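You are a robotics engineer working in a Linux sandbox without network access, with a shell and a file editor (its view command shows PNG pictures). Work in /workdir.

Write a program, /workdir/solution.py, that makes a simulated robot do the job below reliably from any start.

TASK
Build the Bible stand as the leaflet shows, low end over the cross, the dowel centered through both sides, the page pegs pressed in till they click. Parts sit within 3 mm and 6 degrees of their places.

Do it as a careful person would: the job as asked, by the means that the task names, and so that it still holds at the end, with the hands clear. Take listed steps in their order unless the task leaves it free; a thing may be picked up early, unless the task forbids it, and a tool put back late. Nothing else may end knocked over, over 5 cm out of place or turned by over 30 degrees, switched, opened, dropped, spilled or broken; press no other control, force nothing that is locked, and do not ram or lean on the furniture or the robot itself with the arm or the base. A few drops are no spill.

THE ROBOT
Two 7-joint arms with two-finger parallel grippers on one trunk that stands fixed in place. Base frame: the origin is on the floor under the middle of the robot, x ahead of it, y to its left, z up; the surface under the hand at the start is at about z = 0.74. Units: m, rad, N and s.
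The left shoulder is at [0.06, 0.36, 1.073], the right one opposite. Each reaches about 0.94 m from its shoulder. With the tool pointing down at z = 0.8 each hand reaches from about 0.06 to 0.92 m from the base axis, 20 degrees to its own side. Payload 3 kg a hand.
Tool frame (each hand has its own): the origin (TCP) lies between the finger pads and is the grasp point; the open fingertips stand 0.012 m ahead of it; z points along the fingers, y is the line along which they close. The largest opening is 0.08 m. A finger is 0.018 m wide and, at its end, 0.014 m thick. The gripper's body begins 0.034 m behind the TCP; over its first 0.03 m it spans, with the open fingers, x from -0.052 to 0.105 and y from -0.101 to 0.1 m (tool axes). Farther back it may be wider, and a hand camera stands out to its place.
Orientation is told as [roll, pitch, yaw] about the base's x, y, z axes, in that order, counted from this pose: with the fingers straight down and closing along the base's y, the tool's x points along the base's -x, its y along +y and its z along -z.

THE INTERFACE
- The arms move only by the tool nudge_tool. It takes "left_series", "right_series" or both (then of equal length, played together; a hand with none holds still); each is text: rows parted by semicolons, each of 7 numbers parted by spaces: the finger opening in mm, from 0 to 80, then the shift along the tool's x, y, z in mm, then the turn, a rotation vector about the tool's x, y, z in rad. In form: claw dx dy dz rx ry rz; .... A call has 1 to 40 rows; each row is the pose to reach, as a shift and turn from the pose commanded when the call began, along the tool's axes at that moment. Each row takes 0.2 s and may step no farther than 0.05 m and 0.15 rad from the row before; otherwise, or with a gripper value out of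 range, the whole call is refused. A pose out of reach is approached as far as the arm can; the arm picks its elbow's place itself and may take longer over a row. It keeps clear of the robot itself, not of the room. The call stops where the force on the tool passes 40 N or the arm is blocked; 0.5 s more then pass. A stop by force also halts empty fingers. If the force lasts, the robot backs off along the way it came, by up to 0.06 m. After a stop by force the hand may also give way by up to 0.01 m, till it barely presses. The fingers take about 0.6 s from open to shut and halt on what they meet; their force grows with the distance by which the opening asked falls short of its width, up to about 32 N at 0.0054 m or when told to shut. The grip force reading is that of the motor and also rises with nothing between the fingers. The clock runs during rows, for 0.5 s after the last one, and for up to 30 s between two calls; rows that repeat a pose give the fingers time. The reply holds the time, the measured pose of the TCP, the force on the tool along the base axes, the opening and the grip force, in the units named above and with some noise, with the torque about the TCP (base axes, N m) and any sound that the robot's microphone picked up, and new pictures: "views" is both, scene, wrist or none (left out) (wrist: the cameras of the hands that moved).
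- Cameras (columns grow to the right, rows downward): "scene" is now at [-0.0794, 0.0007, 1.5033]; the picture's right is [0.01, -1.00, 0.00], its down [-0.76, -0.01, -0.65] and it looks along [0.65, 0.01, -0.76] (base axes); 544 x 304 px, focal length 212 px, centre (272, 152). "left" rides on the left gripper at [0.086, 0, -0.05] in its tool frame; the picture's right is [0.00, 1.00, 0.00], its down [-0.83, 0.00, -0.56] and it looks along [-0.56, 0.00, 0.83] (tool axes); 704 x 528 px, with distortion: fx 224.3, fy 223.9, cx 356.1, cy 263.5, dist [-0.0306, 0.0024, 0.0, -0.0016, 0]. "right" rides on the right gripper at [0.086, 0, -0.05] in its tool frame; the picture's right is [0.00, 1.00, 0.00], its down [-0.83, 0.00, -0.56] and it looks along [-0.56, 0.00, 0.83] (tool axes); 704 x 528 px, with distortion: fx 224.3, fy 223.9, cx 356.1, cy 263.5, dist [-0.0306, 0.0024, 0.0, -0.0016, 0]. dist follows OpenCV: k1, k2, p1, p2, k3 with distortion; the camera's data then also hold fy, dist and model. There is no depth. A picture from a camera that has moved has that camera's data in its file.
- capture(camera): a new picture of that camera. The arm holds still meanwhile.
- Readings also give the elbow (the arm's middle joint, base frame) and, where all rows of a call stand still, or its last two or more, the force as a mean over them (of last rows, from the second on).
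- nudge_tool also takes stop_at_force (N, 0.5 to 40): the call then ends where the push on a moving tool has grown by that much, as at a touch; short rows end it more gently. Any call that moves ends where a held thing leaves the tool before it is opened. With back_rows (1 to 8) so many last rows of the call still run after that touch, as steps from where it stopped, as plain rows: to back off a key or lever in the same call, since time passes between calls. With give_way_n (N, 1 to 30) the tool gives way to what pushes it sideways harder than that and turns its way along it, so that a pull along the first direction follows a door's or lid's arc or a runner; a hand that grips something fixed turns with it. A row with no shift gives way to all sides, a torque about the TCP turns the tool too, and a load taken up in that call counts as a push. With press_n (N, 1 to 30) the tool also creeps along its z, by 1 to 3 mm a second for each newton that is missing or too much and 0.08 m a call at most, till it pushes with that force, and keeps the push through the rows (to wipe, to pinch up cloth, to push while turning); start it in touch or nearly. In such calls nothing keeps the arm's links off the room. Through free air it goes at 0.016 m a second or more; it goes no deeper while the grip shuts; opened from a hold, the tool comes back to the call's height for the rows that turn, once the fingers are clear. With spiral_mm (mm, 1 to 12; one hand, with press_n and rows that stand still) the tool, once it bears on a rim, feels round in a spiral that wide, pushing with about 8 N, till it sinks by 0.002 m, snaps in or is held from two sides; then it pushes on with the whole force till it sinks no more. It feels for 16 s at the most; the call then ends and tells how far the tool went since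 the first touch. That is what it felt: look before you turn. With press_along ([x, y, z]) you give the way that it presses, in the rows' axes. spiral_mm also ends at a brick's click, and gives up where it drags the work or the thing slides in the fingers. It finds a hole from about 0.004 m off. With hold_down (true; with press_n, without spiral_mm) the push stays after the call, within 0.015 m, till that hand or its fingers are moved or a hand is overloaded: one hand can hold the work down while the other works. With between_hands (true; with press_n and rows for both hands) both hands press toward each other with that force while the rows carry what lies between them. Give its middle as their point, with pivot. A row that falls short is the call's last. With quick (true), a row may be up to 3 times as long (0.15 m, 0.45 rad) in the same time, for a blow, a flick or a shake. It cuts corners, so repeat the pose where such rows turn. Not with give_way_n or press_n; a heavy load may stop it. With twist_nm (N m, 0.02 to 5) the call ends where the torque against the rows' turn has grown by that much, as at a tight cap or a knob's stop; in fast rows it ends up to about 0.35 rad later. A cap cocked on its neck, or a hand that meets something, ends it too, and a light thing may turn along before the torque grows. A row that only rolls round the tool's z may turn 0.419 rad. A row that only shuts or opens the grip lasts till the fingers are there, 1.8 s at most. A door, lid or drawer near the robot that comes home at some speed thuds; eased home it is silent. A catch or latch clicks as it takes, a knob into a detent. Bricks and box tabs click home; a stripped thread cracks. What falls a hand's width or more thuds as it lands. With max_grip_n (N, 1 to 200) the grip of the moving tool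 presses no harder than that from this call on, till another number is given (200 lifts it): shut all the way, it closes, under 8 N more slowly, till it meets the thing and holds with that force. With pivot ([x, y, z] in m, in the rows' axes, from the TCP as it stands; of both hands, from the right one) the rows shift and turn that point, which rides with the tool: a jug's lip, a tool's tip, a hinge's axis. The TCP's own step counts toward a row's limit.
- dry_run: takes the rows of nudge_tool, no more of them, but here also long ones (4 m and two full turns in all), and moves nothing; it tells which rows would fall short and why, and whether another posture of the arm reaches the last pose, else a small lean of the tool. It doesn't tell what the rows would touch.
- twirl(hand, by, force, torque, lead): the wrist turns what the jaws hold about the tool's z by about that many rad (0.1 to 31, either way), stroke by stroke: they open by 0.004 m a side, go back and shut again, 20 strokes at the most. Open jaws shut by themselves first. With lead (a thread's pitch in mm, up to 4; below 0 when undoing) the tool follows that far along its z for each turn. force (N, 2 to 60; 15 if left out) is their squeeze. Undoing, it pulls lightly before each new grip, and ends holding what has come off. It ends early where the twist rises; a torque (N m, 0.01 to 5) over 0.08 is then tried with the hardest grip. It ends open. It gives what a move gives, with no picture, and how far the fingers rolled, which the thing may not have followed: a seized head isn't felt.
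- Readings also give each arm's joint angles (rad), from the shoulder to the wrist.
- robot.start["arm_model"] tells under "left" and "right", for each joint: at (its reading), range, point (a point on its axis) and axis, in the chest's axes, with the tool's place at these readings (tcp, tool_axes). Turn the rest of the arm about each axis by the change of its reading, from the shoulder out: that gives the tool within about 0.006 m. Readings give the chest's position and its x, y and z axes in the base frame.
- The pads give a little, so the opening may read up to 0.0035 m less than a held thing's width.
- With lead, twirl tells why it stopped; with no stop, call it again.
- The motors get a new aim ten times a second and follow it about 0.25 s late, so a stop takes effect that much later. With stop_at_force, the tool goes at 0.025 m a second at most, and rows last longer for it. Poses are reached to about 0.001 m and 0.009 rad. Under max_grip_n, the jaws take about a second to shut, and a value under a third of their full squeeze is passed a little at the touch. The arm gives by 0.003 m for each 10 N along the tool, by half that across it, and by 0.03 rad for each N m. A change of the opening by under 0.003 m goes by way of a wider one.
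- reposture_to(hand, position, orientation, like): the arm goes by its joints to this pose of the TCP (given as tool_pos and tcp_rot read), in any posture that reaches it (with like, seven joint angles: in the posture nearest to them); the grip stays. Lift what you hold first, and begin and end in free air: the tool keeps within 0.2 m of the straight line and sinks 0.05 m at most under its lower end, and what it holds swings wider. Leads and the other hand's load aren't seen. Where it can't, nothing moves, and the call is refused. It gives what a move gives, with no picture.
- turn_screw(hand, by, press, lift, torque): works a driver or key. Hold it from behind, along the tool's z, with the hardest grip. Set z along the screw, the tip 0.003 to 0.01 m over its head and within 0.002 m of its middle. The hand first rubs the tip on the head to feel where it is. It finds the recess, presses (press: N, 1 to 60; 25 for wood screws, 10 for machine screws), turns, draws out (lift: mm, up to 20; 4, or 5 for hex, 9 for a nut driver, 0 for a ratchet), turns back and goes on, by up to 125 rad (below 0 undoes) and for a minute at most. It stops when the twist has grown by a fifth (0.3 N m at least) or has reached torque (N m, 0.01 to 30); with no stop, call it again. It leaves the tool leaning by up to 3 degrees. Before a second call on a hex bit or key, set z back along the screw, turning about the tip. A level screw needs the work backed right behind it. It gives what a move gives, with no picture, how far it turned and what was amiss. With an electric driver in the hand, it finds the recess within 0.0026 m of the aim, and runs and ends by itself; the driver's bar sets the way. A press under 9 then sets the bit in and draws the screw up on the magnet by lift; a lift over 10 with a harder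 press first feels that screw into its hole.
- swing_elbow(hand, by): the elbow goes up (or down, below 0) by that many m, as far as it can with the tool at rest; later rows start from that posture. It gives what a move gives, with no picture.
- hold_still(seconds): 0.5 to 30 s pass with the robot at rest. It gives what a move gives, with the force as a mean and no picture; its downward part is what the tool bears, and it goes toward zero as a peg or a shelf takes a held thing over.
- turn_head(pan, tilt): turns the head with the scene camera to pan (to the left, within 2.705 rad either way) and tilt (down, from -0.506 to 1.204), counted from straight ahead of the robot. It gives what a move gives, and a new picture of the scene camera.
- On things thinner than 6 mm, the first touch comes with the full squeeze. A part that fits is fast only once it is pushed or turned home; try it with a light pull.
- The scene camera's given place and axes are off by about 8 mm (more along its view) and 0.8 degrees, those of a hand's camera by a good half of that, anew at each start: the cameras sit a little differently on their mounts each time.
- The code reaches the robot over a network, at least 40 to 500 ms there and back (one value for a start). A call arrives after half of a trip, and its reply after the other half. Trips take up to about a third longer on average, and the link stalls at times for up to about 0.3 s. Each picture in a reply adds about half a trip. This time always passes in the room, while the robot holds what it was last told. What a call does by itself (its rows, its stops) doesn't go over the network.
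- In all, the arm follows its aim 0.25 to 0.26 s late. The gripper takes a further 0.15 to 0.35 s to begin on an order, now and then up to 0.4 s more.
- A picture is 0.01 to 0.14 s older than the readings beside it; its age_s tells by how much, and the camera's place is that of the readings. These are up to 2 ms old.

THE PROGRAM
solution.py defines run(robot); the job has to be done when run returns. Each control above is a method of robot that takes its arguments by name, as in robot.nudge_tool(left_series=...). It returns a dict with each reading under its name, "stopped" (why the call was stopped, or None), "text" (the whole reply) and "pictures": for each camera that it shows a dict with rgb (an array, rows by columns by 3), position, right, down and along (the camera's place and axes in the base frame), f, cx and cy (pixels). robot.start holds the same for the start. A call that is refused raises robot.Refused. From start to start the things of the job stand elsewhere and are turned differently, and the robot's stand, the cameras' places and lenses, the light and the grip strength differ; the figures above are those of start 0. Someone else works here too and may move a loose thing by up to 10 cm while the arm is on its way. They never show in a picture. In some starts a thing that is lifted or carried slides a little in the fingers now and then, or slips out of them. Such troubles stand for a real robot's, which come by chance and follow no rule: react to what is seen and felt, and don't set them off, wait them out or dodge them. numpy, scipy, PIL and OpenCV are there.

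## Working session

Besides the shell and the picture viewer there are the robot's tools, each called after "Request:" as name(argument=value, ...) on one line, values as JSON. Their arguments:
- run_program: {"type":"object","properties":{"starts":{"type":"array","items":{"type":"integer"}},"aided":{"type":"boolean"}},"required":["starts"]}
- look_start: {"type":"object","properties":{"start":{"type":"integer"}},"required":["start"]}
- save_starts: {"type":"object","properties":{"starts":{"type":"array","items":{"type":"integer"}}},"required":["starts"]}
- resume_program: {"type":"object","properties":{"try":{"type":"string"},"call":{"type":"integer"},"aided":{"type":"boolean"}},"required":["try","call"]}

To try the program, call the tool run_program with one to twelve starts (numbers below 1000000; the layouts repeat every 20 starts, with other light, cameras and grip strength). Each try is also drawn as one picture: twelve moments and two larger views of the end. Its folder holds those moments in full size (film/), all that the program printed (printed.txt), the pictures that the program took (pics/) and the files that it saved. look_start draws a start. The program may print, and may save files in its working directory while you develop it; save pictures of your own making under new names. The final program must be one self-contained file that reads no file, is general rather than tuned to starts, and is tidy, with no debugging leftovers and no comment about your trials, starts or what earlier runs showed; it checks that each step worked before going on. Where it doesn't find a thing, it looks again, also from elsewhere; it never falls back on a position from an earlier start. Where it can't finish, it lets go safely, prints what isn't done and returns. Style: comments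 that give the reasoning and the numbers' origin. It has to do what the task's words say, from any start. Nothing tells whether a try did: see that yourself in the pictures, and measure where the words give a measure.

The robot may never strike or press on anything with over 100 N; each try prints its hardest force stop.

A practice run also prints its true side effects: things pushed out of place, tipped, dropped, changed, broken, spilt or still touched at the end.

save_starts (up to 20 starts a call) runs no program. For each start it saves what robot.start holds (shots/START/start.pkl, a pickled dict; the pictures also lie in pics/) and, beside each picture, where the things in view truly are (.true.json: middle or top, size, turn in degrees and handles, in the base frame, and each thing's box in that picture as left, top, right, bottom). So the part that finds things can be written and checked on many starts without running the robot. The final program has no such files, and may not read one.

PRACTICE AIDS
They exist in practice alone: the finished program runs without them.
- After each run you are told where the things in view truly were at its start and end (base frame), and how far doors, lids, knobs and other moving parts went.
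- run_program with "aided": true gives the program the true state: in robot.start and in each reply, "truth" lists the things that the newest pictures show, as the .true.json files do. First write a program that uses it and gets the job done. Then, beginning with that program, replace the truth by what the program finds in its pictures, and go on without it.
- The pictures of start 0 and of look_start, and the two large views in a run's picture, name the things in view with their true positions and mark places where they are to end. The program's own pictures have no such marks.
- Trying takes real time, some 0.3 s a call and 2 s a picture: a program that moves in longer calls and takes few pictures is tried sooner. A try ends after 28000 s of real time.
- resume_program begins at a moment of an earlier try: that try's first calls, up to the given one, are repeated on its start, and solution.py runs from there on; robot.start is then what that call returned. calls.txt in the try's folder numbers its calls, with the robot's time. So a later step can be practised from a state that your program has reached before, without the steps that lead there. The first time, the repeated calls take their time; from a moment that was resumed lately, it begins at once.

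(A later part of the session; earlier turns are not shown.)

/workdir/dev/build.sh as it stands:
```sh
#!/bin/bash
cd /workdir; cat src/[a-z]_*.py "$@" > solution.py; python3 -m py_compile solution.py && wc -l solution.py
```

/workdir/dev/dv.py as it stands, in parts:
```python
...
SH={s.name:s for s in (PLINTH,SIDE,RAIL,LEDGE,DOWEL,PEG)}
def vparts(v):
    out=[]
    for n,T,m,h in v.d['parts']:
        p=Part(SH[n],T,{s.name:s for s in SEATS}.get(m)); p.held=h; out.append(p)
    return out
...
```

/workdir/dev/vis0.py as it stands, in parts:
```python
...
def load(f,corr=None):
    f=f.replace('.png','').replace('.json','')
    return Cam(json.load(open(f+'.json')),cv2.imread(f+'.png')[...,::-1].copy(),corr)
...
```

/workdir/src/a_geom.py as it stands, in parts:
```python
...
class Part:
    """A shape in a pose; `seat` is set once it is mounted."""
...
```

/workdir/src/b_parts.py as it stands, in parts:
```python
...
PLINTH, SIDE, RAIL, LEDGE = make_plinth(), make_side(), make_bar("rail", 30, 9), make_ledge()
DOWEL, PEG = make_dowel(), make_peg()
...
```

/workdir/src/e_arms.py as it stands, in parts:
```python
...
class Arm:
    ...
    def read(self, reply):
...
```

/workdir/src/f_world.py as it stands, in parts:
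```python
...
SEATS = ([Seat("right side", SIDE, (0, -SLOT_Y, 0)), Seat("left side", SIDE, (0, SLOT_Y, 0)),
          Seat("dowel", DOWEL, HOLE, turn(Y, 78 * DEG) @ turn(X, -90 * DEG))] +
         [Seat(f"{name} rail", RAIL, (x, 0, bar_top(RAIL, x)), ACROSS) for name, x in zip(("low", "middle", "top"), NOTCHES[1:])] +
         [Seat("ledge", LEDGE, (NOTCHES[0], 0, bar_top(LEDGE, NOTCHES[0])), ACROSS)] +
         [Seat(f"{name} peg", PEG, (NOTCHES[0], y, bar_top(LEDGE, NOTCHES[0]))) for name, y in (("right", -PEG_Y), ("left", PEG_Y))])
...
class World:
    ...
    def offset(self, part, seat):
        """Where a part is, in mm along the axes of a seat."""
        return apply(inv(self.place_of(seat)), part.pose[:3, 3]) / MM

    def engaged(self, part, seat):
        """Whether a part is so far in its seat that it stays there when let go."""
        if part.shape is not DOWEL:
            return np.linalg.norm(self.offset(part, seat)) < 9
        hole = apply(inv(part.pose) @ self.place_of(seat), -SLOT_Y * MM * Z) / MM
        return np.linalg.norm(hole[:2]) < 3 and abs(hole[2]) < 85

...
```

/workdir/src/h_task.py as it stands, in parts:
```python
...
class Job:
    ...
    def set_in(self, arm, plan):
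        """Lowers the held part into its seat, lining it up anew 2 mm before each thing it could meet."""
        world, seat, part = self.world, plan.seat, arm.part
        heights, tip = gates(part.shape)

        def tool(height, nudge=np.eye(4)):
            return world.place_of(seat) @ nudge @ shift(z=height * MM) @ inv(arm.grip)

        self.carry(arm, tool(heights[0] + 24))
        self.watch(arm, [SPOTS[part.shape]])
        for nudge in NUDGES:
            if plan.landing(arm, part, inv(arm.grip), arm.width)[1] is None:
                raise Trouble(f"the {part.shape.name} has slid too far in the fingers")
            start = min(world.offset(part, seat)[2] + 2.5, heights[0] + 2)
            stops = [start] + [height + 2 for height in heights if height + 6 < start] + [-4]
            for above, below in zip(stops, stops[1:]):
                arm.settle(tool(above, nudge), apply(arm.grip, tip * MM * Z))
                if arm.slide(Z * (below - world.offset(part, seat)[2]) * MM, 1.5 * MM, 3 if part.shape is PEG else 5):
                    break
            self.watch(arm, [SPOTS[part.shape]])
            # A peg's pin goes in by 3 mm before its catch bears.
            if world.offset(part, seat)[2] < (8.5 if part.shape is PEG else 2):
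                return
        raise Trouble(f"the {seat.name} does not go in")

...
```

```bash
cd /workdir && python3 - <<'E'
import re
p='src/h_task.py'; s=open(p).read()
s=s.replace("""            # A peg's pin goes in by 3 mm before its catch bears.
            if world.offset(part, seat)[2] < (8.5 if part.shape is PEG else 2):""","""            # A peg's pin goes in by 2.5 mm before its catch bears.
            if world.offset(part, seat)[2] < (9.2 if part.shape is PEG else 2):""")
open(p,'w').write(s)
p='src/f_world.py'; s=open(p).read()
s=s.replace("return np.linalg.norm(self.offset(part, seat)) < 9\n","return np.linalg.norm(self.offset(part, seat)) < 9.2\n")
open(p,'w').write(s)
E
dev/build.sh dev/hook.py; cat dev/dv.py dev/sv.py; ls runs
```

```text
1780 solution.py
import sys,glob,pickle,json
sys.path.insert(0,'/workdir/dev')
from vis0 import save,mont,rectify
for f in sorted(glob.glob('/workdir/src/[a-y]_*.py')): exec(compile(open(f).read(),f,'exec'))
np.set_printoptions(suppress=True,linewidth=200,precision=2)
M0={'left':twist(np.array([3.4,-4.3,-5.9,-0.6,-1.3,7.3])*1e-3),'right':twist(np.array([0.6,-1.1,-6.7,-9.2,0.6,0.0])*1e-3)}
def toolT(st,h): return pose(st[h+'_tool_pos'],Rotation.from_euler('xyz',st[h+'_tcp_rot']).as_matrix())@DOWN
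def givenT(d):
    u,_,vt=np.linalg.svd(np.array([d['right'],d['down'],d['along']]).T); return pose(d['position'],u@vt)
def oldsnaps(run,mode='given'):
    out=[]
    for f in sorted(glob.glob(run+'/snap_*.pkl')):
        r=pickle.load(open(f,'rb')); (h,d),=r['pictures'].items(); st=r['state']
        bl=np.concatenate([placed(np.delete(hand_blocks(st[k+'_gripper_width']*1000),[3,4] if k==h else [],0),toolT(st,k)) for k in ('left','right')])
        v=View(d,givenT(d),np.eye(4),bl); v.st=st; v.hand=h; v.off=v.nominal[:3,3]-(toolT(st,h)@LENS)[:3,3]; v.tag=f[-20:]
        out.append(v)
    for v in out:
        v.nominal=shift(*-np.mean([u.off for u in out if u.hand==v.hand],0))@v.nominal; v.eye=v.nominal@M0[v.hand]
    return out
def draw(fit,sc=3,pad=25,only=None):
    ims={}; k=0; box={}
    for s in fit.sights:
        n=len(s.uv); v=s.view
        if id(v) not in ims: ims[id(v)]=cv2.resize((255*(np.clip(v.image,0,255)/255)**.75).astype(np.uint8),None,fx=sc,fy=sc,interpolation=cv2.INTER_CUBIC); box[id(v)]=[]
        im=ims[id(v)]; box[id(v)]+=list(s.uv)
        for uv,w in zip(s.uv,fit.weight[k:k+n] if hasattr(fit,'weight') else np.zeros(n)):
            cv2.circle(im,tuple(np.rint(((uv+.5)*sc-.5)*16).astype(int)),20,(0,255,0) if w>.4 else (255,0,255),-1,cv2.LINE_AA,4)
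        k+=n
    out=[]
    for i,im in ims.items():
        if not box[i]: continue
        b=np.array(box[i]); lo=np.maximum(b.min(0)-pad,0).astype(int)*sc; hi=(b.max(0)+pad).astype(int)*sc
        out.append(im[lo[1]:hi[1],lo[0]:hi[0]][::-1,::-1])
    return out
def label_offsets(f,shape=None,bysign=False,minw=3):
    rows={}; k=0
    for s in f.sights:
        n=len(s.uv)
        if shape is None or s.shape is shape:
            M=inv(s.eye(f.x))@s.place(f.x); uv=s.view.pixels(apply(M,s.point))
            J=np.array([((s.view.pixels(apply(M,s.point+1e-4*e))-uv)*s.normal).sum(1)*10 for e in np.eye(3)]).T
            q=f.quality[k:k+n]*np.exp(-.5*(f.place[k:k+n]/1.5)**2); i=q.argmax(1); r=np.arange(n)
            for l,j,m,w,p in zip(s.label,J,f.place[k:k+n][r,i],q[r,i],s.point):
                rows.setdefault(str(l)+(('+' if p[1]>0 else '-') if bysign else ''),[]).append((j,m,w,p))
        k+=n
    for l,v in rows.items():
        J=np.array([a[0] for a in v]); m=np.array([a[1] for a in v]); w0=w=np.array([a[2] for a in v])
        if w.sum()<minw: continue
        for _ in range(5):
            H=(J.T*w)@J+np.eye(3)*1.0; d=np.linalg.solve(H,J.T@(w*m)); w=w0*np.exp(-.5*((m-J@d)/.7)**2)
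        print('  %-12s n=%4d w=%.2f at'%(l,len(v),w0.mean()),np.mean([a[3] for a in v],0)*1e3,'off',d,'sd',np.sqrt(np.diag(np.linalg.inv(H))))
def loadv(f,mount=None):
    d=pickle.load(open(f,'rb')); rgb=cv2.imdecode(d['png'],1)
    v=View(dict(rgb=rgb,f=d['focal'][0],fy=d['focal'][1],cx=d['centre'][0]+.5,cy=d['centre'][1]+.5,dist=d['dist']),d['nominal'],inv(d['nominal'])@d['eye'] if mount is None else mount[d['hand']],d['blockers'])
    v.d=d; v.hand=d['hand']; v.n=int(f[-7:-4]); return v
def rundir(r): return r if '/' in str(r) else glob.glob('/workdir/runs/%03d_*'%int(r))[0]
def views(run,ids=None,mount=None):
    run=rundir(run)
    return [loadv(f,mount) for f in (sorted(glob.glob(run+'/v_*.pkl')) if ids is None else [run+'/v_%03d.pkl'%i for i in ids])]
SH={s.name:s for s in (PLINTH,SIDE,RAIL,LEDGE,DOWEL,PEG)}
def vparts(v):
    out=[]
    for n,T,m,h in v.d['parts']:
        p=Part(SH[n],T,{s.name:s for s in SEATS}.get(m)); p.held=h; out.append(p)
    return out
def bright(rgb,g=.7): return (255*(rgb/255.)**g).astype(np.uint8)
def overlay(v,parts=None,sc=2):
    im=cv2.resize(bright(v.rgb),None,fx=sc,fy=sc,interpolation=cv2.INTER_CUBIC); parts=vparts(v) if parts is None else parts
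    for p in parts:
        s=Sight(v,p.shape,lambda x:p.pose,np.concatenate([np.zeros((0,6,4))]+[q.blocks() for q in parts if q is not p])); s.measure(np.zeros(1),2)
        for uv in s.uv: cv2.circle(im,tuple(np.rint(((uv+.5)*sc-.5)*16).astype(int)),12,(0,255,255),-1,cv2.LINE_AA,4)
    return im[::-1,::-1]
def rect(v,T,xr,yr,s=12,grid=5,g=.5):
    xs=np.arange(xr[0]*s,xr[1]*s)/s; ys=np.arange(yr[1]*s,yr[0]*s,-1)/s
    P=apply(T,np.stack(np.broadcast_arrays(xs[None,:],ys[:,None],0),-1)*MM)
    im=bright(cv2.remap(v.rgb,v.project(P).astype(np.float32),None,cv2.INTER_CUBIC),g); ov=im.copy()
    for x in range(int(np.ceil(xr[0]/grid))*grid,int(xr[1]),grid):
        X_=int((x-xr[0])*s); cv2.line(ov,(X_,0),(X_,im.shape[0]),(0,255,255),1); [cv2.putText(k,str(x),(X_+2,12),0,0.4,(255,0,0),1) for k in (im,ov)]
    for y in range(int(np.ceil(yr[0]/grid))*grid,int(yr[1]),grid):
        Y_=int((yr[1]-y)*s); cv2.line(ov,(0,Y_),(im.shape[1],Y_),(0,255,255),1); [cv2.putText(k,str(y),(2,Y_-2),0,0.4,(255,0,0),1) for k in (im,ov)]
    return cv2.addWeighted(im,.75,ov,.25,0)
def crop(v,x0,y0,x1,y1,sc,ov=False):
    im=overlay(v,sc=sc) if ov else cv2.resize(bright(v.rgb,.6)[::-1,::-1],None,fx=sc,fy=sc,interpolation=cv2.INTER_CUBIC)
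    return im[int(y0*sc):int(y1*sc),int(x0*sc):int(x1*sc)]

def vworld(v):
    w=World(); w.parts=vparts(v); w.plinth=([p for p in w.parts if p.shape is PLINTH]+[None])[0]; return w
def survey(run):
    """first 14 views with the refined mounts, and the parts as first found"""
    run=rundir(run); d=pickle.load(open(sorted(glob.glob(run+'/state_*.pkl'))[0],'rb'))
    V=views(run,range(1,15),{h:a['mount'] for h,a in d['arms'].items()})
    w=World(); w.parts=[Part(SH[n],T) for n,T,s,h in d['parts']]; w.plinth=[p for p in w.parts if p.shape is PLINTH][0]
    return V,w
RUNS=['/workdir/runs/011_start0']+['/workdir/runs/012_start%d'%i for i in range(1,13)]
def label_image(v,parts,step=2):
    uv=np.stack(np.meshgrid(np.arange(0,704,step),np.arange(0,528,step)),-1); rays=v.rays(uv)@v.eye[:3,:3].T; e=v.eye[:3,3]
    depth=np.full(len(rays),9.); lab=np.full(len(rays),-1)
    for i,p in enumerate(parts):
        B=p.blocks(); start=(B[...,:3]@e+B[...,3]+.0012)[...,None]; rate=B[...,:3]@rays.T; cut=-start/np.where(abs(rate)<1e-12,1e-12,rate)
        en=np.where(rate<0,cut,0).max(1); le=np.where(rate>=0,cut,9).min(1); d=np.where(en<le,en,9).min(0)
        lab[d<depth]=i; depth=np.minimum(d,depth)
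    z=e[2]+depth*rays[:,2]
    return lab.reshape(uv.shape[:2]),z.reshape(uv.shape[:2])
def rawsurvey(run):
    run=rundir(run); f='/tmp/cal_%s.pkl'%run.split('/')[-1]; V,w=survey(run)
    try: M=pickle.load(open(f,'rb'))
    except Exception:
        M={h:calibrate([v for v in V if v.hand==h]) for h in ('left','right')}; pickle.dump(M,open(f,'wb'))
    for v in V: v.ref=v.eye; v.eye=v.nominal@M[v.hand]
    return V,w
def perr(part,w):
    from scipy.spatial import cKDTree
    shape=part.shape; P=apply(part.pose,shape.points); c=[p for p in w.parts if p.shape is shape]
    if len(shape.rings):
        A=lambda T:apply(T,[[0,0,shape.points[:,2].min()],[0,0,shape.points[:,2].max()]])
        return 1e3*min(np.linalg.norm(A(part.pose)-a,axis=1).max() for p in c for a in ([A(p.pose),A(p.pose)[::-1]] if shape is DOWEL else [A(p.pose)]))
    return 1e3*min(np.linalg.norm(P-apply(p.pose@F,shape.points),axis=1).max() for p in c for F in ([np.eye(4),turn(Z,np.pi)] if shape in (RAIL,LEDGE) else [np.eye(4)]))
# sv.py run id,id,... [cols] [scale] [o]
from dv import *
a=sys.argv; V=views(a[1],[int(i) for i in a[2].split(',')]); cols=int(a[3]) if len(a)>3 else 3; sc=float(a[4]) if len(a)>4 else 1
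mont([overlay(v,sc=sc) for v in V],cols,'/workdir/dev/a.png') if len(a)>5 else mont([bright(v.rgb)[::-1,::-1] for v in V],cols,'/workdir/dev/a.png',sc)
002_start1
003_start0
004_start0
005_start0
006_start0
007_start0
008_start0
009_start0
010_start0
011_start0
011_start2
011_start8
012_start1
012_start10
012_start11
012_start12
012_start2
012_start3
012_start4
012_start5
012_start6
012_start7
012_start8
012_start9
013_start0
```

Request:
run_program(starts=[0,3], aided=true)

```text
start 0: the program ran to its end; ended at 975 s after 516 calls; force stops 0; side effects: none; picture: runs/014_start0/film.png
truly, at the start (base frame, m): stand plinth middle [0.636, -0.007, 0.751], turned -89.0 degrees; sloped stand side middle [0.553, -0.158, 0.815], turned -76.0 degrees; sloped stand side middle [0.562, -0.195, 0.815], turned -76.0 degrees; notched rail middle [0.602, 0.19, 0.76], turned -1.0 degrees; notched rail middle [0.603, 0.224, 0.76], turned -1.0 degrees; notched rail middle [0.603, 0.258, 0.76], turned -1.0 degrees; book ledge middle [0.604, 0.292, 0.772], turned -1.0 degrees; long dowel middle [0.497, 0.074, 0.757], turned -89.0 degrees; page peg middle [0.437, 0.0, 0.757], turned -53.0 degrees; page peg middle [0.442, 0.129, 0.757], turned 55.0 degrees; side holder middle [0.558, -0.177, 0.748], turned 14.0 degrees; orange highlighter barrel middle [0.565, -0.383, 0.783], turned -78.0 degrees; green highlighter barrel middle [0.507, -0.383, 0.783], turned -99.0 degrees; rail holder middle [0.603, 0.241, 0.746], turned -1.0 degrees; purple highlighter barrel middle [0.623, -0.383, 0.783], turned -84.0 degrees; blue highlighter barrel middle [0.681, -0.383, 0.783], turned -87.0 degrees
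truly, at the end (base frame, m): stand plinth middle [0.636, -0.007, 0.751], turned -89.0 degrees; sloped stand side middle [0.637, -0.072, 0.818], turned -89.0 degrees; sloped stand side middle [0.635, 0.058, 0.818], turned -89.0 degrees; notched rail middle [0.619, -0.008, 0.815], turned -89.0 degrees; notched rail middle [0.656, -0.007, 0.838], turned 91.0 degrees; notched rail middle [0.694, -0.006, 0.861], turned -89.0 degrees; book ledge middle [0.578, -0.008, 0.803], turned -89.0 degrees; long dowel middle [0.672, -0.006, 0.795], turned -89.0 degrees; page peg middle [0.579, -0.048, 0.838], turned -52.0 degrees; page peg middle [0.578, 0.032, 0.838], turned 63.0 degrees; green highlighter barrel middle [0.507, -0.383, 0.783], turned -99.0 degrees; blue ink cartridge middle [0.512, -0.495, 0.782], turned -90.0 degrees; purple ink cartridge middle [0.512, -0.537, 0.782], turned -90.0 degrees; orange highlighter barrel middle [0.565, -0.383, 0.783], turned -78.0 degrees; orange ink cartridge middle [0.512, -0.579, 0.782], turned -90.0 degrees; cartridge holder middle [0.512, -0.558, 0.753], turned -90.0 degrees
truly, parts that move: light switch rocker turns from -7 (shut) to 7 (open) degrees: 7 at the start, 7 to 7 on the way, 7 at the end
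#109 At the dowel: the dowel is caught.
#255 At the dowel: the plinth is not where it was.
#516 The stand is built.
#516 GOOD 0.2 0.2 0.7 1.3 0.5 0.7 0.3 1.2 1.2 t=975 wall 1074 cpu 144 pics 156

start 3: the program ran to its end; ended at 1153 s after 583 calls; force stops 0; side effects: none; picture: runs/014_start3/film.png
truly, at the start (base frame, m): stand plinth middle [0.568, -0.067, 0.751], turned -86.0 degrees; sloped stand side middle [0.596, -0.233, 0.815], turned -104.0 degrees; sloped stand side middle [0.587, -0.27, 0.815], turned -104.0 degrees; notched rail middle [0.562, 0.082, 0.76], turned 2.0 degrees; notched rail middle [0.561, 0.116, 0.76], turned 2.0 degrees; notched rail middle [0.56, 0.15, 0.76], turned 2.0 degrees; book ledge middle [0.558, 0.184, 0.772], turned 2.0 degrees; long dowel middle [0.408, 0.002, 0.757], turned -97.0 degrees; page peg middle [0.478, -0.213, 0.757], turned -165.0 degrees; page peg middle [0.421, -0.295, 0.757], turned 121.0 degrees; purple highlighter barrel middle [0.573, -0.483, 0.783], turned -84.0 degrees; orange highlighter barrel middle [0.515, -0.483, 0.783], turned -78.0 degrees; blue highlighter barrel middle [0.631, -0.483, 0.783], turned -87.0 degrees; green highlighter barrel middle [0.457, -0.483, 0.783], turned -99.0 degrees; rail holder middle [0.56, 0.133, 0.746], turned 2.0 degrees; side holder middle [0.591, -0.252, 0.748], turned -14.0 degrees
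truly, at the end (base frame, m): stand plinth middle [0.568, -0.067, 0.751], turned -86.0 degrees; sloped stand side middle [0.573, -0.132, 0.818], turned -86.0 degrees; sloped stand side middle [0.564, -0.002, 0.818], turned -86.0 degrees; notched rail middle [0.551, -0.068, 0.815], turned -86.0 degrees; notched rail middle [0.589, -0.066, 0.838], turned -86.0 degrees; notched rail middle [0.627, -0.063, 0.861], turned -86.0 degrees; book ledge middle [0.51, -0.071, 0.803], turned -86.0 degrees; long dowel middle [0.604, -0.065, 0.795], turned -86.0 degrees; page peg middle [0.513, -0.111, 0.838], turned -170.0 degrees; page peg middle [0.508, -0.031, 0.838], turned 125.0 degrees; green highlighter barrel middle [0.457, -0.483, 0.783], turned -99.0 degrees; orange highlighter barrel middle [0.515, -0.483, 0.783], turned -78.0 degrees; blue ink cartridge middle [0.462, -0.595, 0.782], turned -90.0 degrees; purple highlighter barrel middle [0.573, -0.483, 0.783], turned -84.0 degrees; purple ink cartridge middle [0.462, -0.637, 0.782], turned -90.0 degrees; blue highlighter barrel middle [0.631, -0.483, 0.783], turned -87.0 degrees
truly, parts that move: light switch rocker turns from -7 (shut) to 7 (open) degrees: 7 at the start, 7 to 7 on the way, 7 at the end
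#128 At the dowel: the left arm does not reach where it should.
#240 At the dowel: the dowel does not go into its hole.
#342 At the top rail: the fingers touched something on their way to the rail.
#381 At the top rail: the fingers touched something on their way to the rail.
#583 The stand is built.
#583 GOOD 1.0 0.1 0.6 1.0 1.1 1.3 0.5 1.2 1.2 t=1153 wall 1282 cpu 203 pics 201
```

```bash
cd /workdir && python3 - <<'E'
p='dev/dv.py'; s=open(p).read()
s=s.replace("p=Part(SH[n],T,{s.name:s for s in SEATS}.get(m)); p.held=h","p=Part(SH[n],T); p.seat={s.name:s for s in SEATS}.get(m); p.held=h")
s=s.replace("w.parts=vparts(v); w.plinth=([p for p in w.parts if p.shape is PLINTH]+[None])[0]; return w","w.parts=vparts(v); return w")
s=s.replace("; w.plinth=[p for p in w.parts if p.shape is PLINTH][0]\n","\n")
s=s.replace("d=pickle.load(open(sorted(glob.glob(run+'/state_*.pkl'))[0],'rb'))","d=[d for d in (pickle.load(open(f,'rb')) for f in sorted(glob.glob(run+'/state_*.pkl'))) if d['parts']][0]")
open(p,'w').write(s)
E
sed -n '1,175p' runs/014_start0/log.txt | cut -c1-220
```

```text
== survey  (call 2, t=6) wall 4 cpu 1
  review []
  find_all v1-14 21s missing {}
    plinth sup 0.82 [635.4   -7.25 762.  ] [ 0.   -0.    0.71] truth err 0.7 tilt 0
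    side sup 0.69 [ 553.04 -157.91  758.04] [ 0.12 -0.07 13.64] truth err 0.9 tilt 0
    side sup 0.71 [ 562.15 -194.76  758.26] [ 0.08 -0.06 13.55] truth err 0.7 tilt 0
    rail sup 0.72 [601.83 189.7  774.5 ] [ 0.56 -0.02 -1.44] truth err 0.5 tilt 0
    rail sup 0.79 [603.41 257.64 774.46] [ 1.19 -0.02 -1.38] truth err 0.7 tilt 0
    rail sup 0.80 [602.73 223.68 774.39] [ 1.09 -0.04 -1.36] truth err 0.7 tilt 0
    dowel sup 0.67 [497.46  74.51 756.  ] [-90.17   0.02   0.8 ] truth err 1.2 tilt 0
    ledge sup 0.66 [604.26 291.7  798.51] [-0.05  0.08 -1.4 ] truth err 0.6 tilt 0
    peg sup 0.81 [442.6  129.41 749.27] [ -1.59  -0.19 147.01] truth err 0.8 tilt 0
    peg sup 0.80 [436.66   0.77 749.36] [  -0.14    1.96 -119.81] truth err 0.9 tilt 0
== right side  (call 32, t=59) wall 81 cpu 32
  pick 0.2s right side tcp [ 516.08 -166.99  806.8 ] ypr [ 13.57 -31.07   0.14] held at [-38.    0.   48.8] cost 6.3 open 18 crowd 0.0
  locate #35 side+0 v[15] sup 0.78/0.78 n 231 x [ 0.17 -0.14 -0.07] [-0.01 -0.03 -0.06] seat [-84.03 -84.78  -4.03] [ 0.1  -0.09 12.87]
  locate #37 side+0 v[15, 16] sup 0.72/0.72 n 442 x [-0.2   0.03  0.07] [ 0.   -0.09  0.04] seat [-84.14 -84.74  -3.96] [ 0.08 -0.18 12.9 ]
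    settle #38 calls=1 miss [-0.38 -0.03  0.11] [-1.89  1.18  0.69]
    slide #39 right asked [ 15.47   3.72 -25.78] went [ 16.1   5.4 -27.4] stop False F [-0.23 -0.27  0.26] w 18.3
    settle #42 calls=3 miss [-0.17 -0.42 -0.52] [-0.85  1.17  2.4 ]
    fingers #43 right 0 w 8.8 F [-0.13 -0.04  0.  ]
    slide #44 right asked [ 0.  0. 30.] went [-0.2  0.1 30.9] stop False F [ 0.01 -0.46 -0.38] w 8.8
    carried #46 right at 0.78
  locate #49 plinth+0 v[17, 18] sup 0.73/0.73 n 706 x [-0.47 -0.24 -0.  ] [-0.    0.    0.01] at [634.93  -7.49 762.  ] [-0.    0.    0.72]
  locate #49 side+0 v[17, 18] sup 0.75/0.75/0.75 n 450 x [-0.4   0.12 -1.16] [-0.01  0.18 -0.  ] seat [ 0.12 -0.44 38.45] [0.11 0.07 0.15]
    settle #52 calls=3 miss [0.11 0.38 0.25] [-2.91  1.21 -1.26]
      #53 t=123.0 nud stopped in row 14 (right hand): touch
    slide #53 right asked [ -0.    -0.   -19.75] went [ -0.2  -0.6 -16. ] stop True F [-0.1  1.3 -0.8] w 8.8
  locate #55 plinth+0 v[19, 20] sup 0.67/0.68 n 554 x [-0.43 -0.39 -0.  ] [-0.    0.    0.05] at [634.51  -7.88 762.  ] [-0.    0.    0.78]
  locate #55 side+0 v[19, 20] sup 0.72/0.72/0.72 n 375 x [-0.09 -0.07 -0.21] [ 0.06 -0.15 -0.05] seat [ 0.39 -0.05  0.08] [ 0.03 -0.09 -0.01]
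    fingers #56 right 19 w 18.5 F [-0.13  0.09  0.04]
  locate #59 plinth+0 v[21, 22] sup 0.74/0.74 n 580 x [ 0.61  0.08 -0.  ] [-0.    0.   -0.33] at [635.12  -7.79 762.  ] [-0.    0.    0.45]
  locate #59 side+0 v[21, 22] sup 0.70 n 545 x [0.25 0.   0.16] [-0.24  0.03  0.28] seat [0.25 0.   0.16] [-0.24  0.03  0.28]
== left side  (call 59, t=128) wall 143 cpu 34
  pick 0.0s right side tcp [ 569.89 -193.    824.66] ypr [ 13.5  -31.06   0.1 ] held at [ 8.   0.  66.4] cost 0.0 open 18 crowd 0.0
  locate #64 side+0 v[23] sup 0.72/0.72 n 225 x [ 0.15  0.06 -0.16] [ 0.01 -0.02  0.13] seat [ -74.25 -251.32   -3.91] [ 0.09 -0.08 13.24]
  locate #66 side+0 v[23, 24] sup 0.68/0.69 n 438 x [ 0.   -0.05 -0.02] [-0.   -0.07 -0.01] seat [ -74.18 -251.37   -3.92] [ 0.07 -0.15 13.22]
    settle #66 calls=0 miss [ 0.05  0.36 -0.57] [4.37 0.6  1.53]
    slide #67 right asked [ 15.02   3.33 -25.1 ] went [ 14.5   2.1 -25.4] stop False F [ 0.14  0.01 -0.05] w 18.5
    settle #68 calls=1 miss [-0.42 -0.33 -0.2 ] [4.37 0.6  1.53]
    fingers #69 right 0 w 8.9 F [-0.04 -0.08  0.03]
    slide #70 right asked [ 0.  0. 30.] went [ 0.2  0.4 29.7] stop False F [-0.25 -0.28 -0.81] w 8.9
    carried #72 right at 0.96
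  locate #75 plinth+1 v[25, 26] sup 0.65/0.65 n 845 x [ 0.47  0.94 -0.  ] [0.   0.   0.16] at [635.59  -6.85 762.  ] [-0.    0.    0.61]
  locate #75 side+0 v[25, 26] sup 0.73/0.73/0.74 n 405 x [-0.73  0.26 -0.  ] [0.12 0.29 0.05] seat [-0.62  0.2  38.52] [ 0.12  0.3  -0.19]
    settle #79 calls=4 miss [-0.17 -0.14 -0.25] [ 0.92 -3.84  3.94]
      #80 t=171.6 nud stopped in row 13 (right hand): touch
    slide #80 right asked [ -0.    -0.   -19.25] went [  0.9  -0.1 -15.2] stop True F [0.4 0.  0. ] w 8.9
  locate #82 plinth+1 v[27, 28] sup 0.60/0.60 n 458 x [-0.22  0.01 -0.  ] [ 0.    0.   -0.05] at [635.36  -6.84 762.  ] [-0.    0.    0.56]
  locate #82 side+0 v[27, 28] sup 0.74/0.74/0.74 n 302 x [ 0.36 -0.05 -0.2 ] [0.07 0.18 0.03] seat [-0.04 -0.32  0.09] [ 0.08  0.19 -0.09]
    fingers #83 right 19 w 18.9 F [ 0.01 -0.17  0.03]
  locate #86 plinth+1 v[29, 30] sup 0.71/0.71 n 704 x [ 0.23 -0.2  -0.  ] [0.   0.   0.11] at [635.59  -7.03 762.  ] [-0.    0.    0.67]
  locate #86 side+0 v[29, 30] sup 0.74 n 443 x [ 0.19 -0.21  0.21] [-0.12 -0.06 -0.14] seat [ 0.19 -0.21  0.21] [-0.12 -0.06 -0.14]
== dowel  (call 86, t=177) wall 209 cpu 36
  pick 0.4s right dowel tcp [499.6   -5.45 760.1 ] ypr [90.8   0.17 14.85] held at [ -4.   0. -80.] cost 0.0 open 22 crowd 0.0
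  locate #91 dowel+0 v[31] sup 0.67/0.67 n 136 x [0.06 0.13 0.  ] [0.02 0.   0.09] seat [  2.64 177.52  83.42] [-0.15  0.19 26.85]
  locate #93 dowel+0 v[31, 32] sup 0.70/0.70 n 270 x [-0.13  0.2   0.03] [0.01 0.   0.08] seat [  2.59 177.64  83.63] [-0.23  0.2  26.85]
    settle #93 calls=0 miss [ 0.05 -0.09 -0.19] [ 1.26 -2.73  1.  ]
    slide #94 right asked [ -7.74  -0.11 -28.81] went [ -6.3  -0.7 -27.5] stop False F [0.04 0.27 0.  ] w 22.0
    settle #106 calls=12 miss [0.34 0.11 1.11] [ 2.25 -1.56  4.42]
    fingers #107 right 0 w 8.5 F [ 0.21 -1.83 17.21]
      #108 t=215.2 nud stopped in row 2 (right hand): touch
    slide #108 right asked [ 0.  0. 30.] went [-0.7 -0.4  0.5] stop True F [ 0.5 -0.3  0.6] w 8.5
    fingers #109 right 18 w 18.3 F [-0.11  0.48  2.36]
>>> At the dowel: the dowel is caught.
== survey  (call 111, t=225) wall 252 cpu 37
  review [('plinth', '0.82', True), ('side', '0.71', True), ('side', '0.68', True)]
  find_all v33-46 14s missing {}
    plinth sup 0.83 [635.74  -7.02 762.  ] [ 0.   -0.    0.95] truth err 0.3 tilt 0
    side sup 0.72 [636.5  -72.56 762.08] [0.12 0.06 0.7 ] truth err 0.6 tilt 0 right side [-0.32 -0.54  0.08] [ 0.12  0.06 -0.25]
    side sup 0.69 [634.97  57.83 762.02] [ 0.12 -0.05  0.62] truth err 0.3 tilt 0 left side [ 0.31 -0.14  0.02] [ 0.12 -0.05 -0.33]
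    rail sup 0.74 [601.88 189.51 774.8 ] [ 0.61 -0.01 -1.43] truth err 0.4 tilt 0
    rail sup 0.80 [603.43 257.37 774.8 ] [ 1.18 -0.06 -1.42] truth err 0.6 tilt 0
    rail sup 0.81 [602.74 223.48 774.73] [ -1.     0.01 178.65] truth err 0.5 tilt 0
    dowel sup 0.70 [511.39  75.46 759.24] [ 87.71  -0.02 168.43] truth err 1.0 tilt 26
    ledge sup 0.65 [604.32 291.41 798.8 ] [-0.09  0.11 -1.42] truth err 0.7 tilt 0
    peg sup 0.79 [442.72 129.22 749.64] [ -1.42   0.02 147.92] truth err 0.7 tilt 0
    peg sup 0.79 [436.78   0.67 749.57] [  -0.42    1.98 -118.21] truth err 0.6 tilt 0
== dowel  (call 141, t=276) wall 317 cpu 59
  pick 0.5s right dowel tcp [495.24  -2.99 760.03] ypr [78.43 -2.29 -1.12] held at [ -4.   0. -80.] cost 0.0 open 22 crowd 0.0
  locate #144 dowel+0 v[47] sup 0.78/0.78 n 136 x [-0.01  0.43 -0.06] [-0.01  0.    0.12] seat [  2.44 163.46  84.72] [12.17 -2.   10.42]
  locate #146 dowel+0 v[47, 48] sup 0.79/0.79 n 270 x [ 0.02  0.15 -0.12] [ 0.01 -0.    0.02] seat [  2.56 163.46  84.87] [12.15 -2.   10.42]
    settle #148 calls=2 miss [-0.13  0.51  0.47] [-3.8  -2.08 -4.58]
    slide #149 right asked [  0.95   0.55 -30.44] went [  0.9  -1.  -30.2] stop False F [-0.04 -0.1   0.52] w 21.9
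    settle #150 calls=1 miss [-0.35 -0.05  0.34] [ 2.24 -4.08 -3.54]
    fingers #151 right 0 w 8.5 F [ 0.04  0.07 -0.1 ]
    slide #152 right asked [ 0.  0. 30.] went [ 0.7  0.4 30.2] stop False F [-0.18 -0.23  0.13] w 8.5
    carried #154 right at 0.90
  locate #159 plinth+2 v[49, 50, 51] sup 0.77/0.77 n 1689 x [ 0.04  0.09 -0.  ] [-0.    0.    0.07] at [635.78  -6.93 762.  ] [ 0.   -0.    1.02]
  locate #159 dowel+0 v[49, 50, 51] sup 0.74/0.75/0.75 n 241 x [-0.61  0.25 -0.36] [-0.02  0.18  0.03] seat [  -0.79    2.02 -175.65] [ 0.33  0.42 -0.07]
    settle #162 calls=3 miss [ 0.02  0.15 -0.16] [ 1.24 -2.57 -2.33]
    slide #163 right asked [-0.12  9.85  0.  ] went [0.6 9.5 0.2] stop False F [0.15 0.18 0.3 ] w 8.6
  locate #167 plinth+2 v[52, 53, 54] sup 0.76/0.76 n 1695 x [ 0.45  0.25 -0.  ] [0.   0.   0.14] at [636.22  -6.67 762.  ] [ 0.   -0.    1.16]
  locate #167 dowel+0 v[52, 53, 54] sup 0.73/0.73/0.73 n 206 x [-0.11 -0.21  0.71] [ 0.01 -0.11 -0.02] seat [   0.64   -0.1  -152.63] [ 0.04 -0.21 -0.09]
    settle #168 calls=1 miss [ 0.23  0.29 -0.22] [ 1.49 -3.72  0.69]
    slide #169 right asked [-1.16 59.7   0.22] went [-0.8 59.9 -0.7] stop False F [ 0.25  0.16 -0.52] w 8.6
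  locate #173 plinth+2 v[55, 56, 57] sup 0.76/0.76 n 1651 x [-0.14  0.06 -0.  ] [-0.    0.   -0.05] at [636.08  -6.61 762.  ] [ 0.   -0.    1.11]
  locate #173 dowel+0 v[55, 56, 57] sup 0.80/0.79/0.80 n 216 x [-0.16  0.02 -0.6 ] [-0.   -0.17 -0.08] seat [ -0.14  -0.23 -92.31] [-0.07 -0.39 -0.08]
    settle #174 calls=1 miss [ 0.1   0.38 -0.03] [ 1.46  2.25 -2.11]
    slide #175 right asked [-0.8  45.93  0.03] went [-1.6 45.4  0.7] stop False F [-0.09  0.31 -0.1 ] w 8.6
  locate #179 plinth+2 v[58, 59, 60] sup 0.78/0.78 n 1633 x [-0.56 -0.12 -0.  ] [-0.    0.   -0.17] at [635.52  -6.74 762.  ] [ 0.   -0.    0.94]
  locate #179 dowel+0 v[58, 59, 60] sup 0.87/0.87/0.87 n 182 x [ 0.56 -0.22  0.65] [ 0.01 -0.17 -0.02] seat [ -0.07  -0.09 -46.83] [-0.39 -0.09 -0.1 ]
    settle #181 calls=1 miss [ 0.26  0.28 -0.51] [ 1.43 -3.82 -2.11]
    slide #182 left asked [  5.98  -0.16 -28.83] went [  5.4  -1.  -28.3] stop False F [-0.13  0.08  0.36] w 21.8
    settle #186 calls=4 miss [-0.38  0.16  0.43] [ 1.43 -3.82 -2.11]
    fingers #187 left 0 w 8.6 F [ 0.25  0.09 -0.05]
    fingers #188 right 19 w 18.6 F [ 0.13  0.01 -0.07]
  locate #193 plinth+2 v[61, 62] sup 0.62/0.62 n 597 x [ 0.23  0.11 -0.  ] [-0.   -0.   -0.03] at [635.75  -6.63 762.  ] [-0.   -0.    0.92]
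  locate #193 dowel+0 v[61, 62] sup 0.65/0.64/0.65 n 61 x [-0.94  0.05 -0.59] [-0.   -0.24 -0.07] seat [ -0.72   0.32 -47.66] [-0.63  0.36  0.07]
    settle #195 calls=2 miss [0.01 0.35 0.53] [ 1.38  0.71 -0.26]
    slide #196 left asked [-0.09  9.65  0.  ] went [-0.1  9.6 -0.1] stop False F [ 0.16 -0.08  0.27] w 8.6
  locate #198 plinth+2 v[63, 64] sup 0.63/0.63 n 620 x [ 0.41 -0.23 -0.  ] [-0.    0.    0.12] at [636.17  -6.85 762.  ] [-0.   -0.    1.04]
  locate #198 dowel+0 v[63, 64] sup 0.72/0.71/0.70 n 65 x [-0.21  0.03 -0.6 ] [-0.    0.13 -0.02] seat [ -0.95   0.29 -22.16] [ 0.1  -0.14  0.08]
    fingers #199 left 19 w 18.6 F [ 0.22 -0.27 -0.18]
    settle #203 calls=3 miss [0.12 0.18 0.25] [1.44 1.93 1.48]
    slide #204 left asked [  6.11  -0.04 -29.59] went [  5.3   0.8 -29.2] stop False F [-0.02  0.1  -0.09] w 21.6
    settle #205 calls=1 miss [ 0.09 -0.26  0.29] [1.44 1.93 1.48]
    fingers #206 left 0 w 8.7 F [-0.16  0.01  0.39]
  locate #208 plinth+2 v[65, 66] sup 0.63/0.63 n 595 x [ 0.12 -0.15 -0.  ] [-0.    0.   -0.01] at [636.29  -6.99 762.  ] [-0.   -0.    1.03]
  locate #208 dowel+0 v[65, 66] sup 0.58/0.60/0.61 n 46 x [-0.36  0.01 -0.  ] [-0.   -0.35 -0.01] seat [ -1.36   0.3  -22.68] [0.17 0.1  0.08]
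    settle #215 calls=7 miss [-0.29 -0.4   0.94] [ 0.43 -2.31  0.73]
      #216 t=426.3 nud stopped in row 2 (left hand): touch
    slide #216 left asked [ 0.02 23.07 -0.94] went [-0.1  0.5  0.1] stop True F [ 0.7 -0.3  0.1] w 8.7
  locate #218 plinth+2 v[67, 68] sup 0.62/0.62 n 607 x [ 0.14  0.15 -0.  ] [-0.   -0.   -0.03] at [636.43  -6.84 762.  ] [-0. -0.  1.]
  locate #218 dowel+0 v[67, 68] sup 0.58/0.59/0.57 n 46 x [0.32 0.   0.01] [-0.    0.22  0.01] seat [ -1.11   0.32 -22.44] [ 0.01 -0.03 -0.09]
    settle #225 calls=7 miss [-0.05 -0.61  0.83] [-3.57 -2.57  0.54]
      #226 t=436.4 nud stopped in row 2 (left hand): touch
    slide #226 left asked [-0.21 23.05 -0.83] went [0.  0.1 0.1] stop True F [-0.3 -0.2  0.7] w 8.7
  locate #228 plinth+2 v[69, 70] sup 0.62/0.62 n 606 x [ 0.19  0.28 -0.  ] [-0.   -0.    0.12] at [636.61  -6.56 762.  ] [-0.   -0.    1.11]
  locate #228 dowel+0 v[69, 70] sup 0.59/0.58/0.59 n 46 x [ 0.54 -0.01  0.19] [0.   0.09 0.  ] seat [ -0.8    0.07 -22.77] [ 0.12  0.08 -0.2 ]
    settle #231 calls=3 miss [-0.29 -0.2   0.54] [-3.57 -1.41  2.18]
      #232 t=442.3 nud stopped in row 3 (left hand): touch
    slide #232 left asked [-0.   22.97 -0.54] went [-0.1  2.1 -0.3] stop True F [0.3 1.3 2.7] w 8.6
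  locate #234 plinth+2 v[71, 72] sup 0.54/0.54 n 627 x [ 0.23 -0.88 -0.  ] [0.   0.   0.03] at [636.86  -7.43 762.  ] [-0.   -0.    1.15]
  locate #234 dowel+0 v[71, 72] sup 0.69/0.69/0.69 n 45 x [-0.5   0.03 -0.13] [-0.   -0.34 -0.07] seat [ -0.65   0.48 -20.44] [ 0.01  0.41 -0.21]
    settle #236 calls=2 miss [-0.48 -0.48  0.47] [-3.61 -2.53  2.19]
      #237 t=447.0 nud stopped in row 3 (left hand): touch
    slide #237 left asked [ 0.21 20.92 -0.47] went [0.2 2.4 0.2] stop True F [-3.   0.9  3. ] w 8.6
  locate #239 plinth+2 v[73, 74] sup 0.55/0.54 n 640 x [-0.24 -0.87  0.  ] [ 0.    0.   -0.22] at [636.64  -8.31 762.  ] [-0.   -0.    0.93]
  locate #239 dowel+0 v[73, 74] sup 0.75/0.76/0.77 n 59 x [0.34 0.08 1.21] [-0.   -0.48 -0.13] seat [  0.35  -0.24 -17.18] [-0.2   0.46 -0.1 ]
    settle #243 calls=4 miss [ 0.25  0.24 -0.8 ] [-1.64 -1.03 -3.06]
    slide #244 left asked [-0.41 16.94  0.8 ] went [-0.6 17.6  1.1] stop False F [-0.22 -0.29 -0.08] w 8.6
  locate #246 plinth+2 v[75, 76] sup 0.62/0.62 n 623 x [-0.05  1.65 -0.  ] [-0.   -0.   -0.08] at [636.57  -6.66 762.  ] [-0.   -0.    0.84]
  locate #246 dowel+0 v[75, 76] sup 0.67/0.67/0.67 n 71 x [-0.09  0.24 -0.85] [-0.02 -1.05 -0.07] seat [-1.59 -0.23 -1.22] [-0.26  0.99 -0.12]
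    settle #249 calls=3 miss [ 0.36 -0.13  0.18] [-3.89 -2.13 -3.4 ]
    slide #250 left asked [-0.37  1.35 -0.18] went [-0.1  0.5  0. ] stop False F [-0.2  -0.89  2.45] w 8.6
  locate #252 plinth+2 v[77, 78] sup 0.57/0.58 n 618 x [ 0.08  0.4  -0.  ] [-0.   -0.   -0.01] at [636.65  -6.26 762.  ] [-0.   -0.    0.84]
  locate #252 dowel+0 v[77, 78] sup 0.71/0.70/0.71 n 66 x [0.24 0.1  0.39] [-0.01  0.    0.01] seat [ 0.18 -0.34 -1.16] [-0.11  0.14 -0.24]
    settle #252 calls=0 miss [ 0.32  0.01 -0.18] [-4.07 -2.36 -2.06]
    slide #253 left asked [-0.33  1.14  0.18] went [-0.4  1.5 -0.1] stop False F [-0.18 -0.85  2.96] w 8.6
  locate #255 plinth+2 v[79, 80] FAILED ['0.41', '0.41']
>>> At the dowel: the plinth is not where it was.
    fingers #257 left 19 w 18.2 F [-0.02 -0.2   0.17]
== survey  (call 259, t=478) wall 523 cpu 69
  review [('plinth', '0.84', True), ('side', '0.71', True), ('side', '0.67', True)]
  find_all v81-94 13s missing {}
    plinth sup 0.88 [636.    -7.09 762.  ] [ 0.   -0.    0.77] truth err 0.2 tilt 0
    side sup 0.73 [636.89 -71.99 762.21] [0.05 0.06 0.65] truth err 0.3 tilt 0 right side [0.02 0.1  0.21] [ 0.05  0.06 -0.12]
    side sup 0.70 [635.45  57.87 762.05] [ 0.09 -0.01  0.79] truth err 0.6 tilt 0 left side [ 0.33 -0.04  0.05] [ 0.09 -0.01  0.02]
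    rail sup 0.74 [601.82 189.7  774.9 ] [ -0.42  -0.02 178.59] truth err 0.3 tilt 0
    rail sup 0.79 [603.37 257.57 774.92] [ 1.45 -0.07 -1.36] truth err 0.4 tilt 0
    rail sup 0.80 [602.68 223.66 774.78] [ 0.94 -0.07 -1.35] truth err 0.4 tilt 0
    dowel sup 0.74 [671.87  -5.98 795.84] [-89.75  77.96   0.72] truth err 0.9 tilt 26 dowel [-0.27  0.24  0.68] [ 0.16 -0.02 -0.  ]
    ledge sup 0.65 [604.28 291.54 799.04] [ 0.18  0.11 -1.39] truth err 0.4 tilt 0
    peg sup 0.79 [442.68 129.31 749.7 ] [ -1.31   0.02 149.19] truth err 0.6 tilt 0
    peg sup 0.75 [436.64   0.39 750.08] [ 0.57  1.63 90.96] truth err 0.7 tilt 0
== low rail  (call 289, t=529) wall 595 cpu 92
  pick 0.6s left rail tcp [593.82 189.93 770.9 ] ypr [-1.41  0.02  0.42] held at [-8.  0. -4.] cost 0.0 open 19 crowd 0.6
  locate #292 rail+0 v[95] sup 0.96/0.96 n 120 x [0.14 0.12 0.03] [ 0.01 -0.01  0.09] seat [-197.25  -14.03  -55.01] [ 0.43  0.01 88.03]
  locate #294 rail+0 v[95, 96] sup 0.92/0.92 n 240 x [-0.17  0.03 -0.08] [ 0.   -0.01  0.  ] seat [-197.28  -14.2   -55.08] [ 0.43  0.   88.04]
    settle #295 calls=1 miss [ 0.02 -0.04 -0.35] [ 4.55  0.97 -0.16]
    slide #296 left asked [ -0.01   0.27 -29.65] went [  0.2  -1.9 -29.4] stop False F [ 0.14 -0.01  0.02] w 19.2
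    settle #298 calls=2 miss [0.01 0.33 0.45] [ 4.55  0.97 -0.16]
    fingers #299 left 0 w 8.4 F [-0.09 -0.03  0.31]
    slide #300 left asked [ 0.  0. 30.] went [ 0.6 -0.1 29.6] stop False F [ 0.04 -0.08 -0.21] w 8.3
```

```bash
cd /workdir/dev && python3 sv.py /workdir/runs/014_start0 31,32,79,80 2 1.3 o
```

```text
(no output)
```

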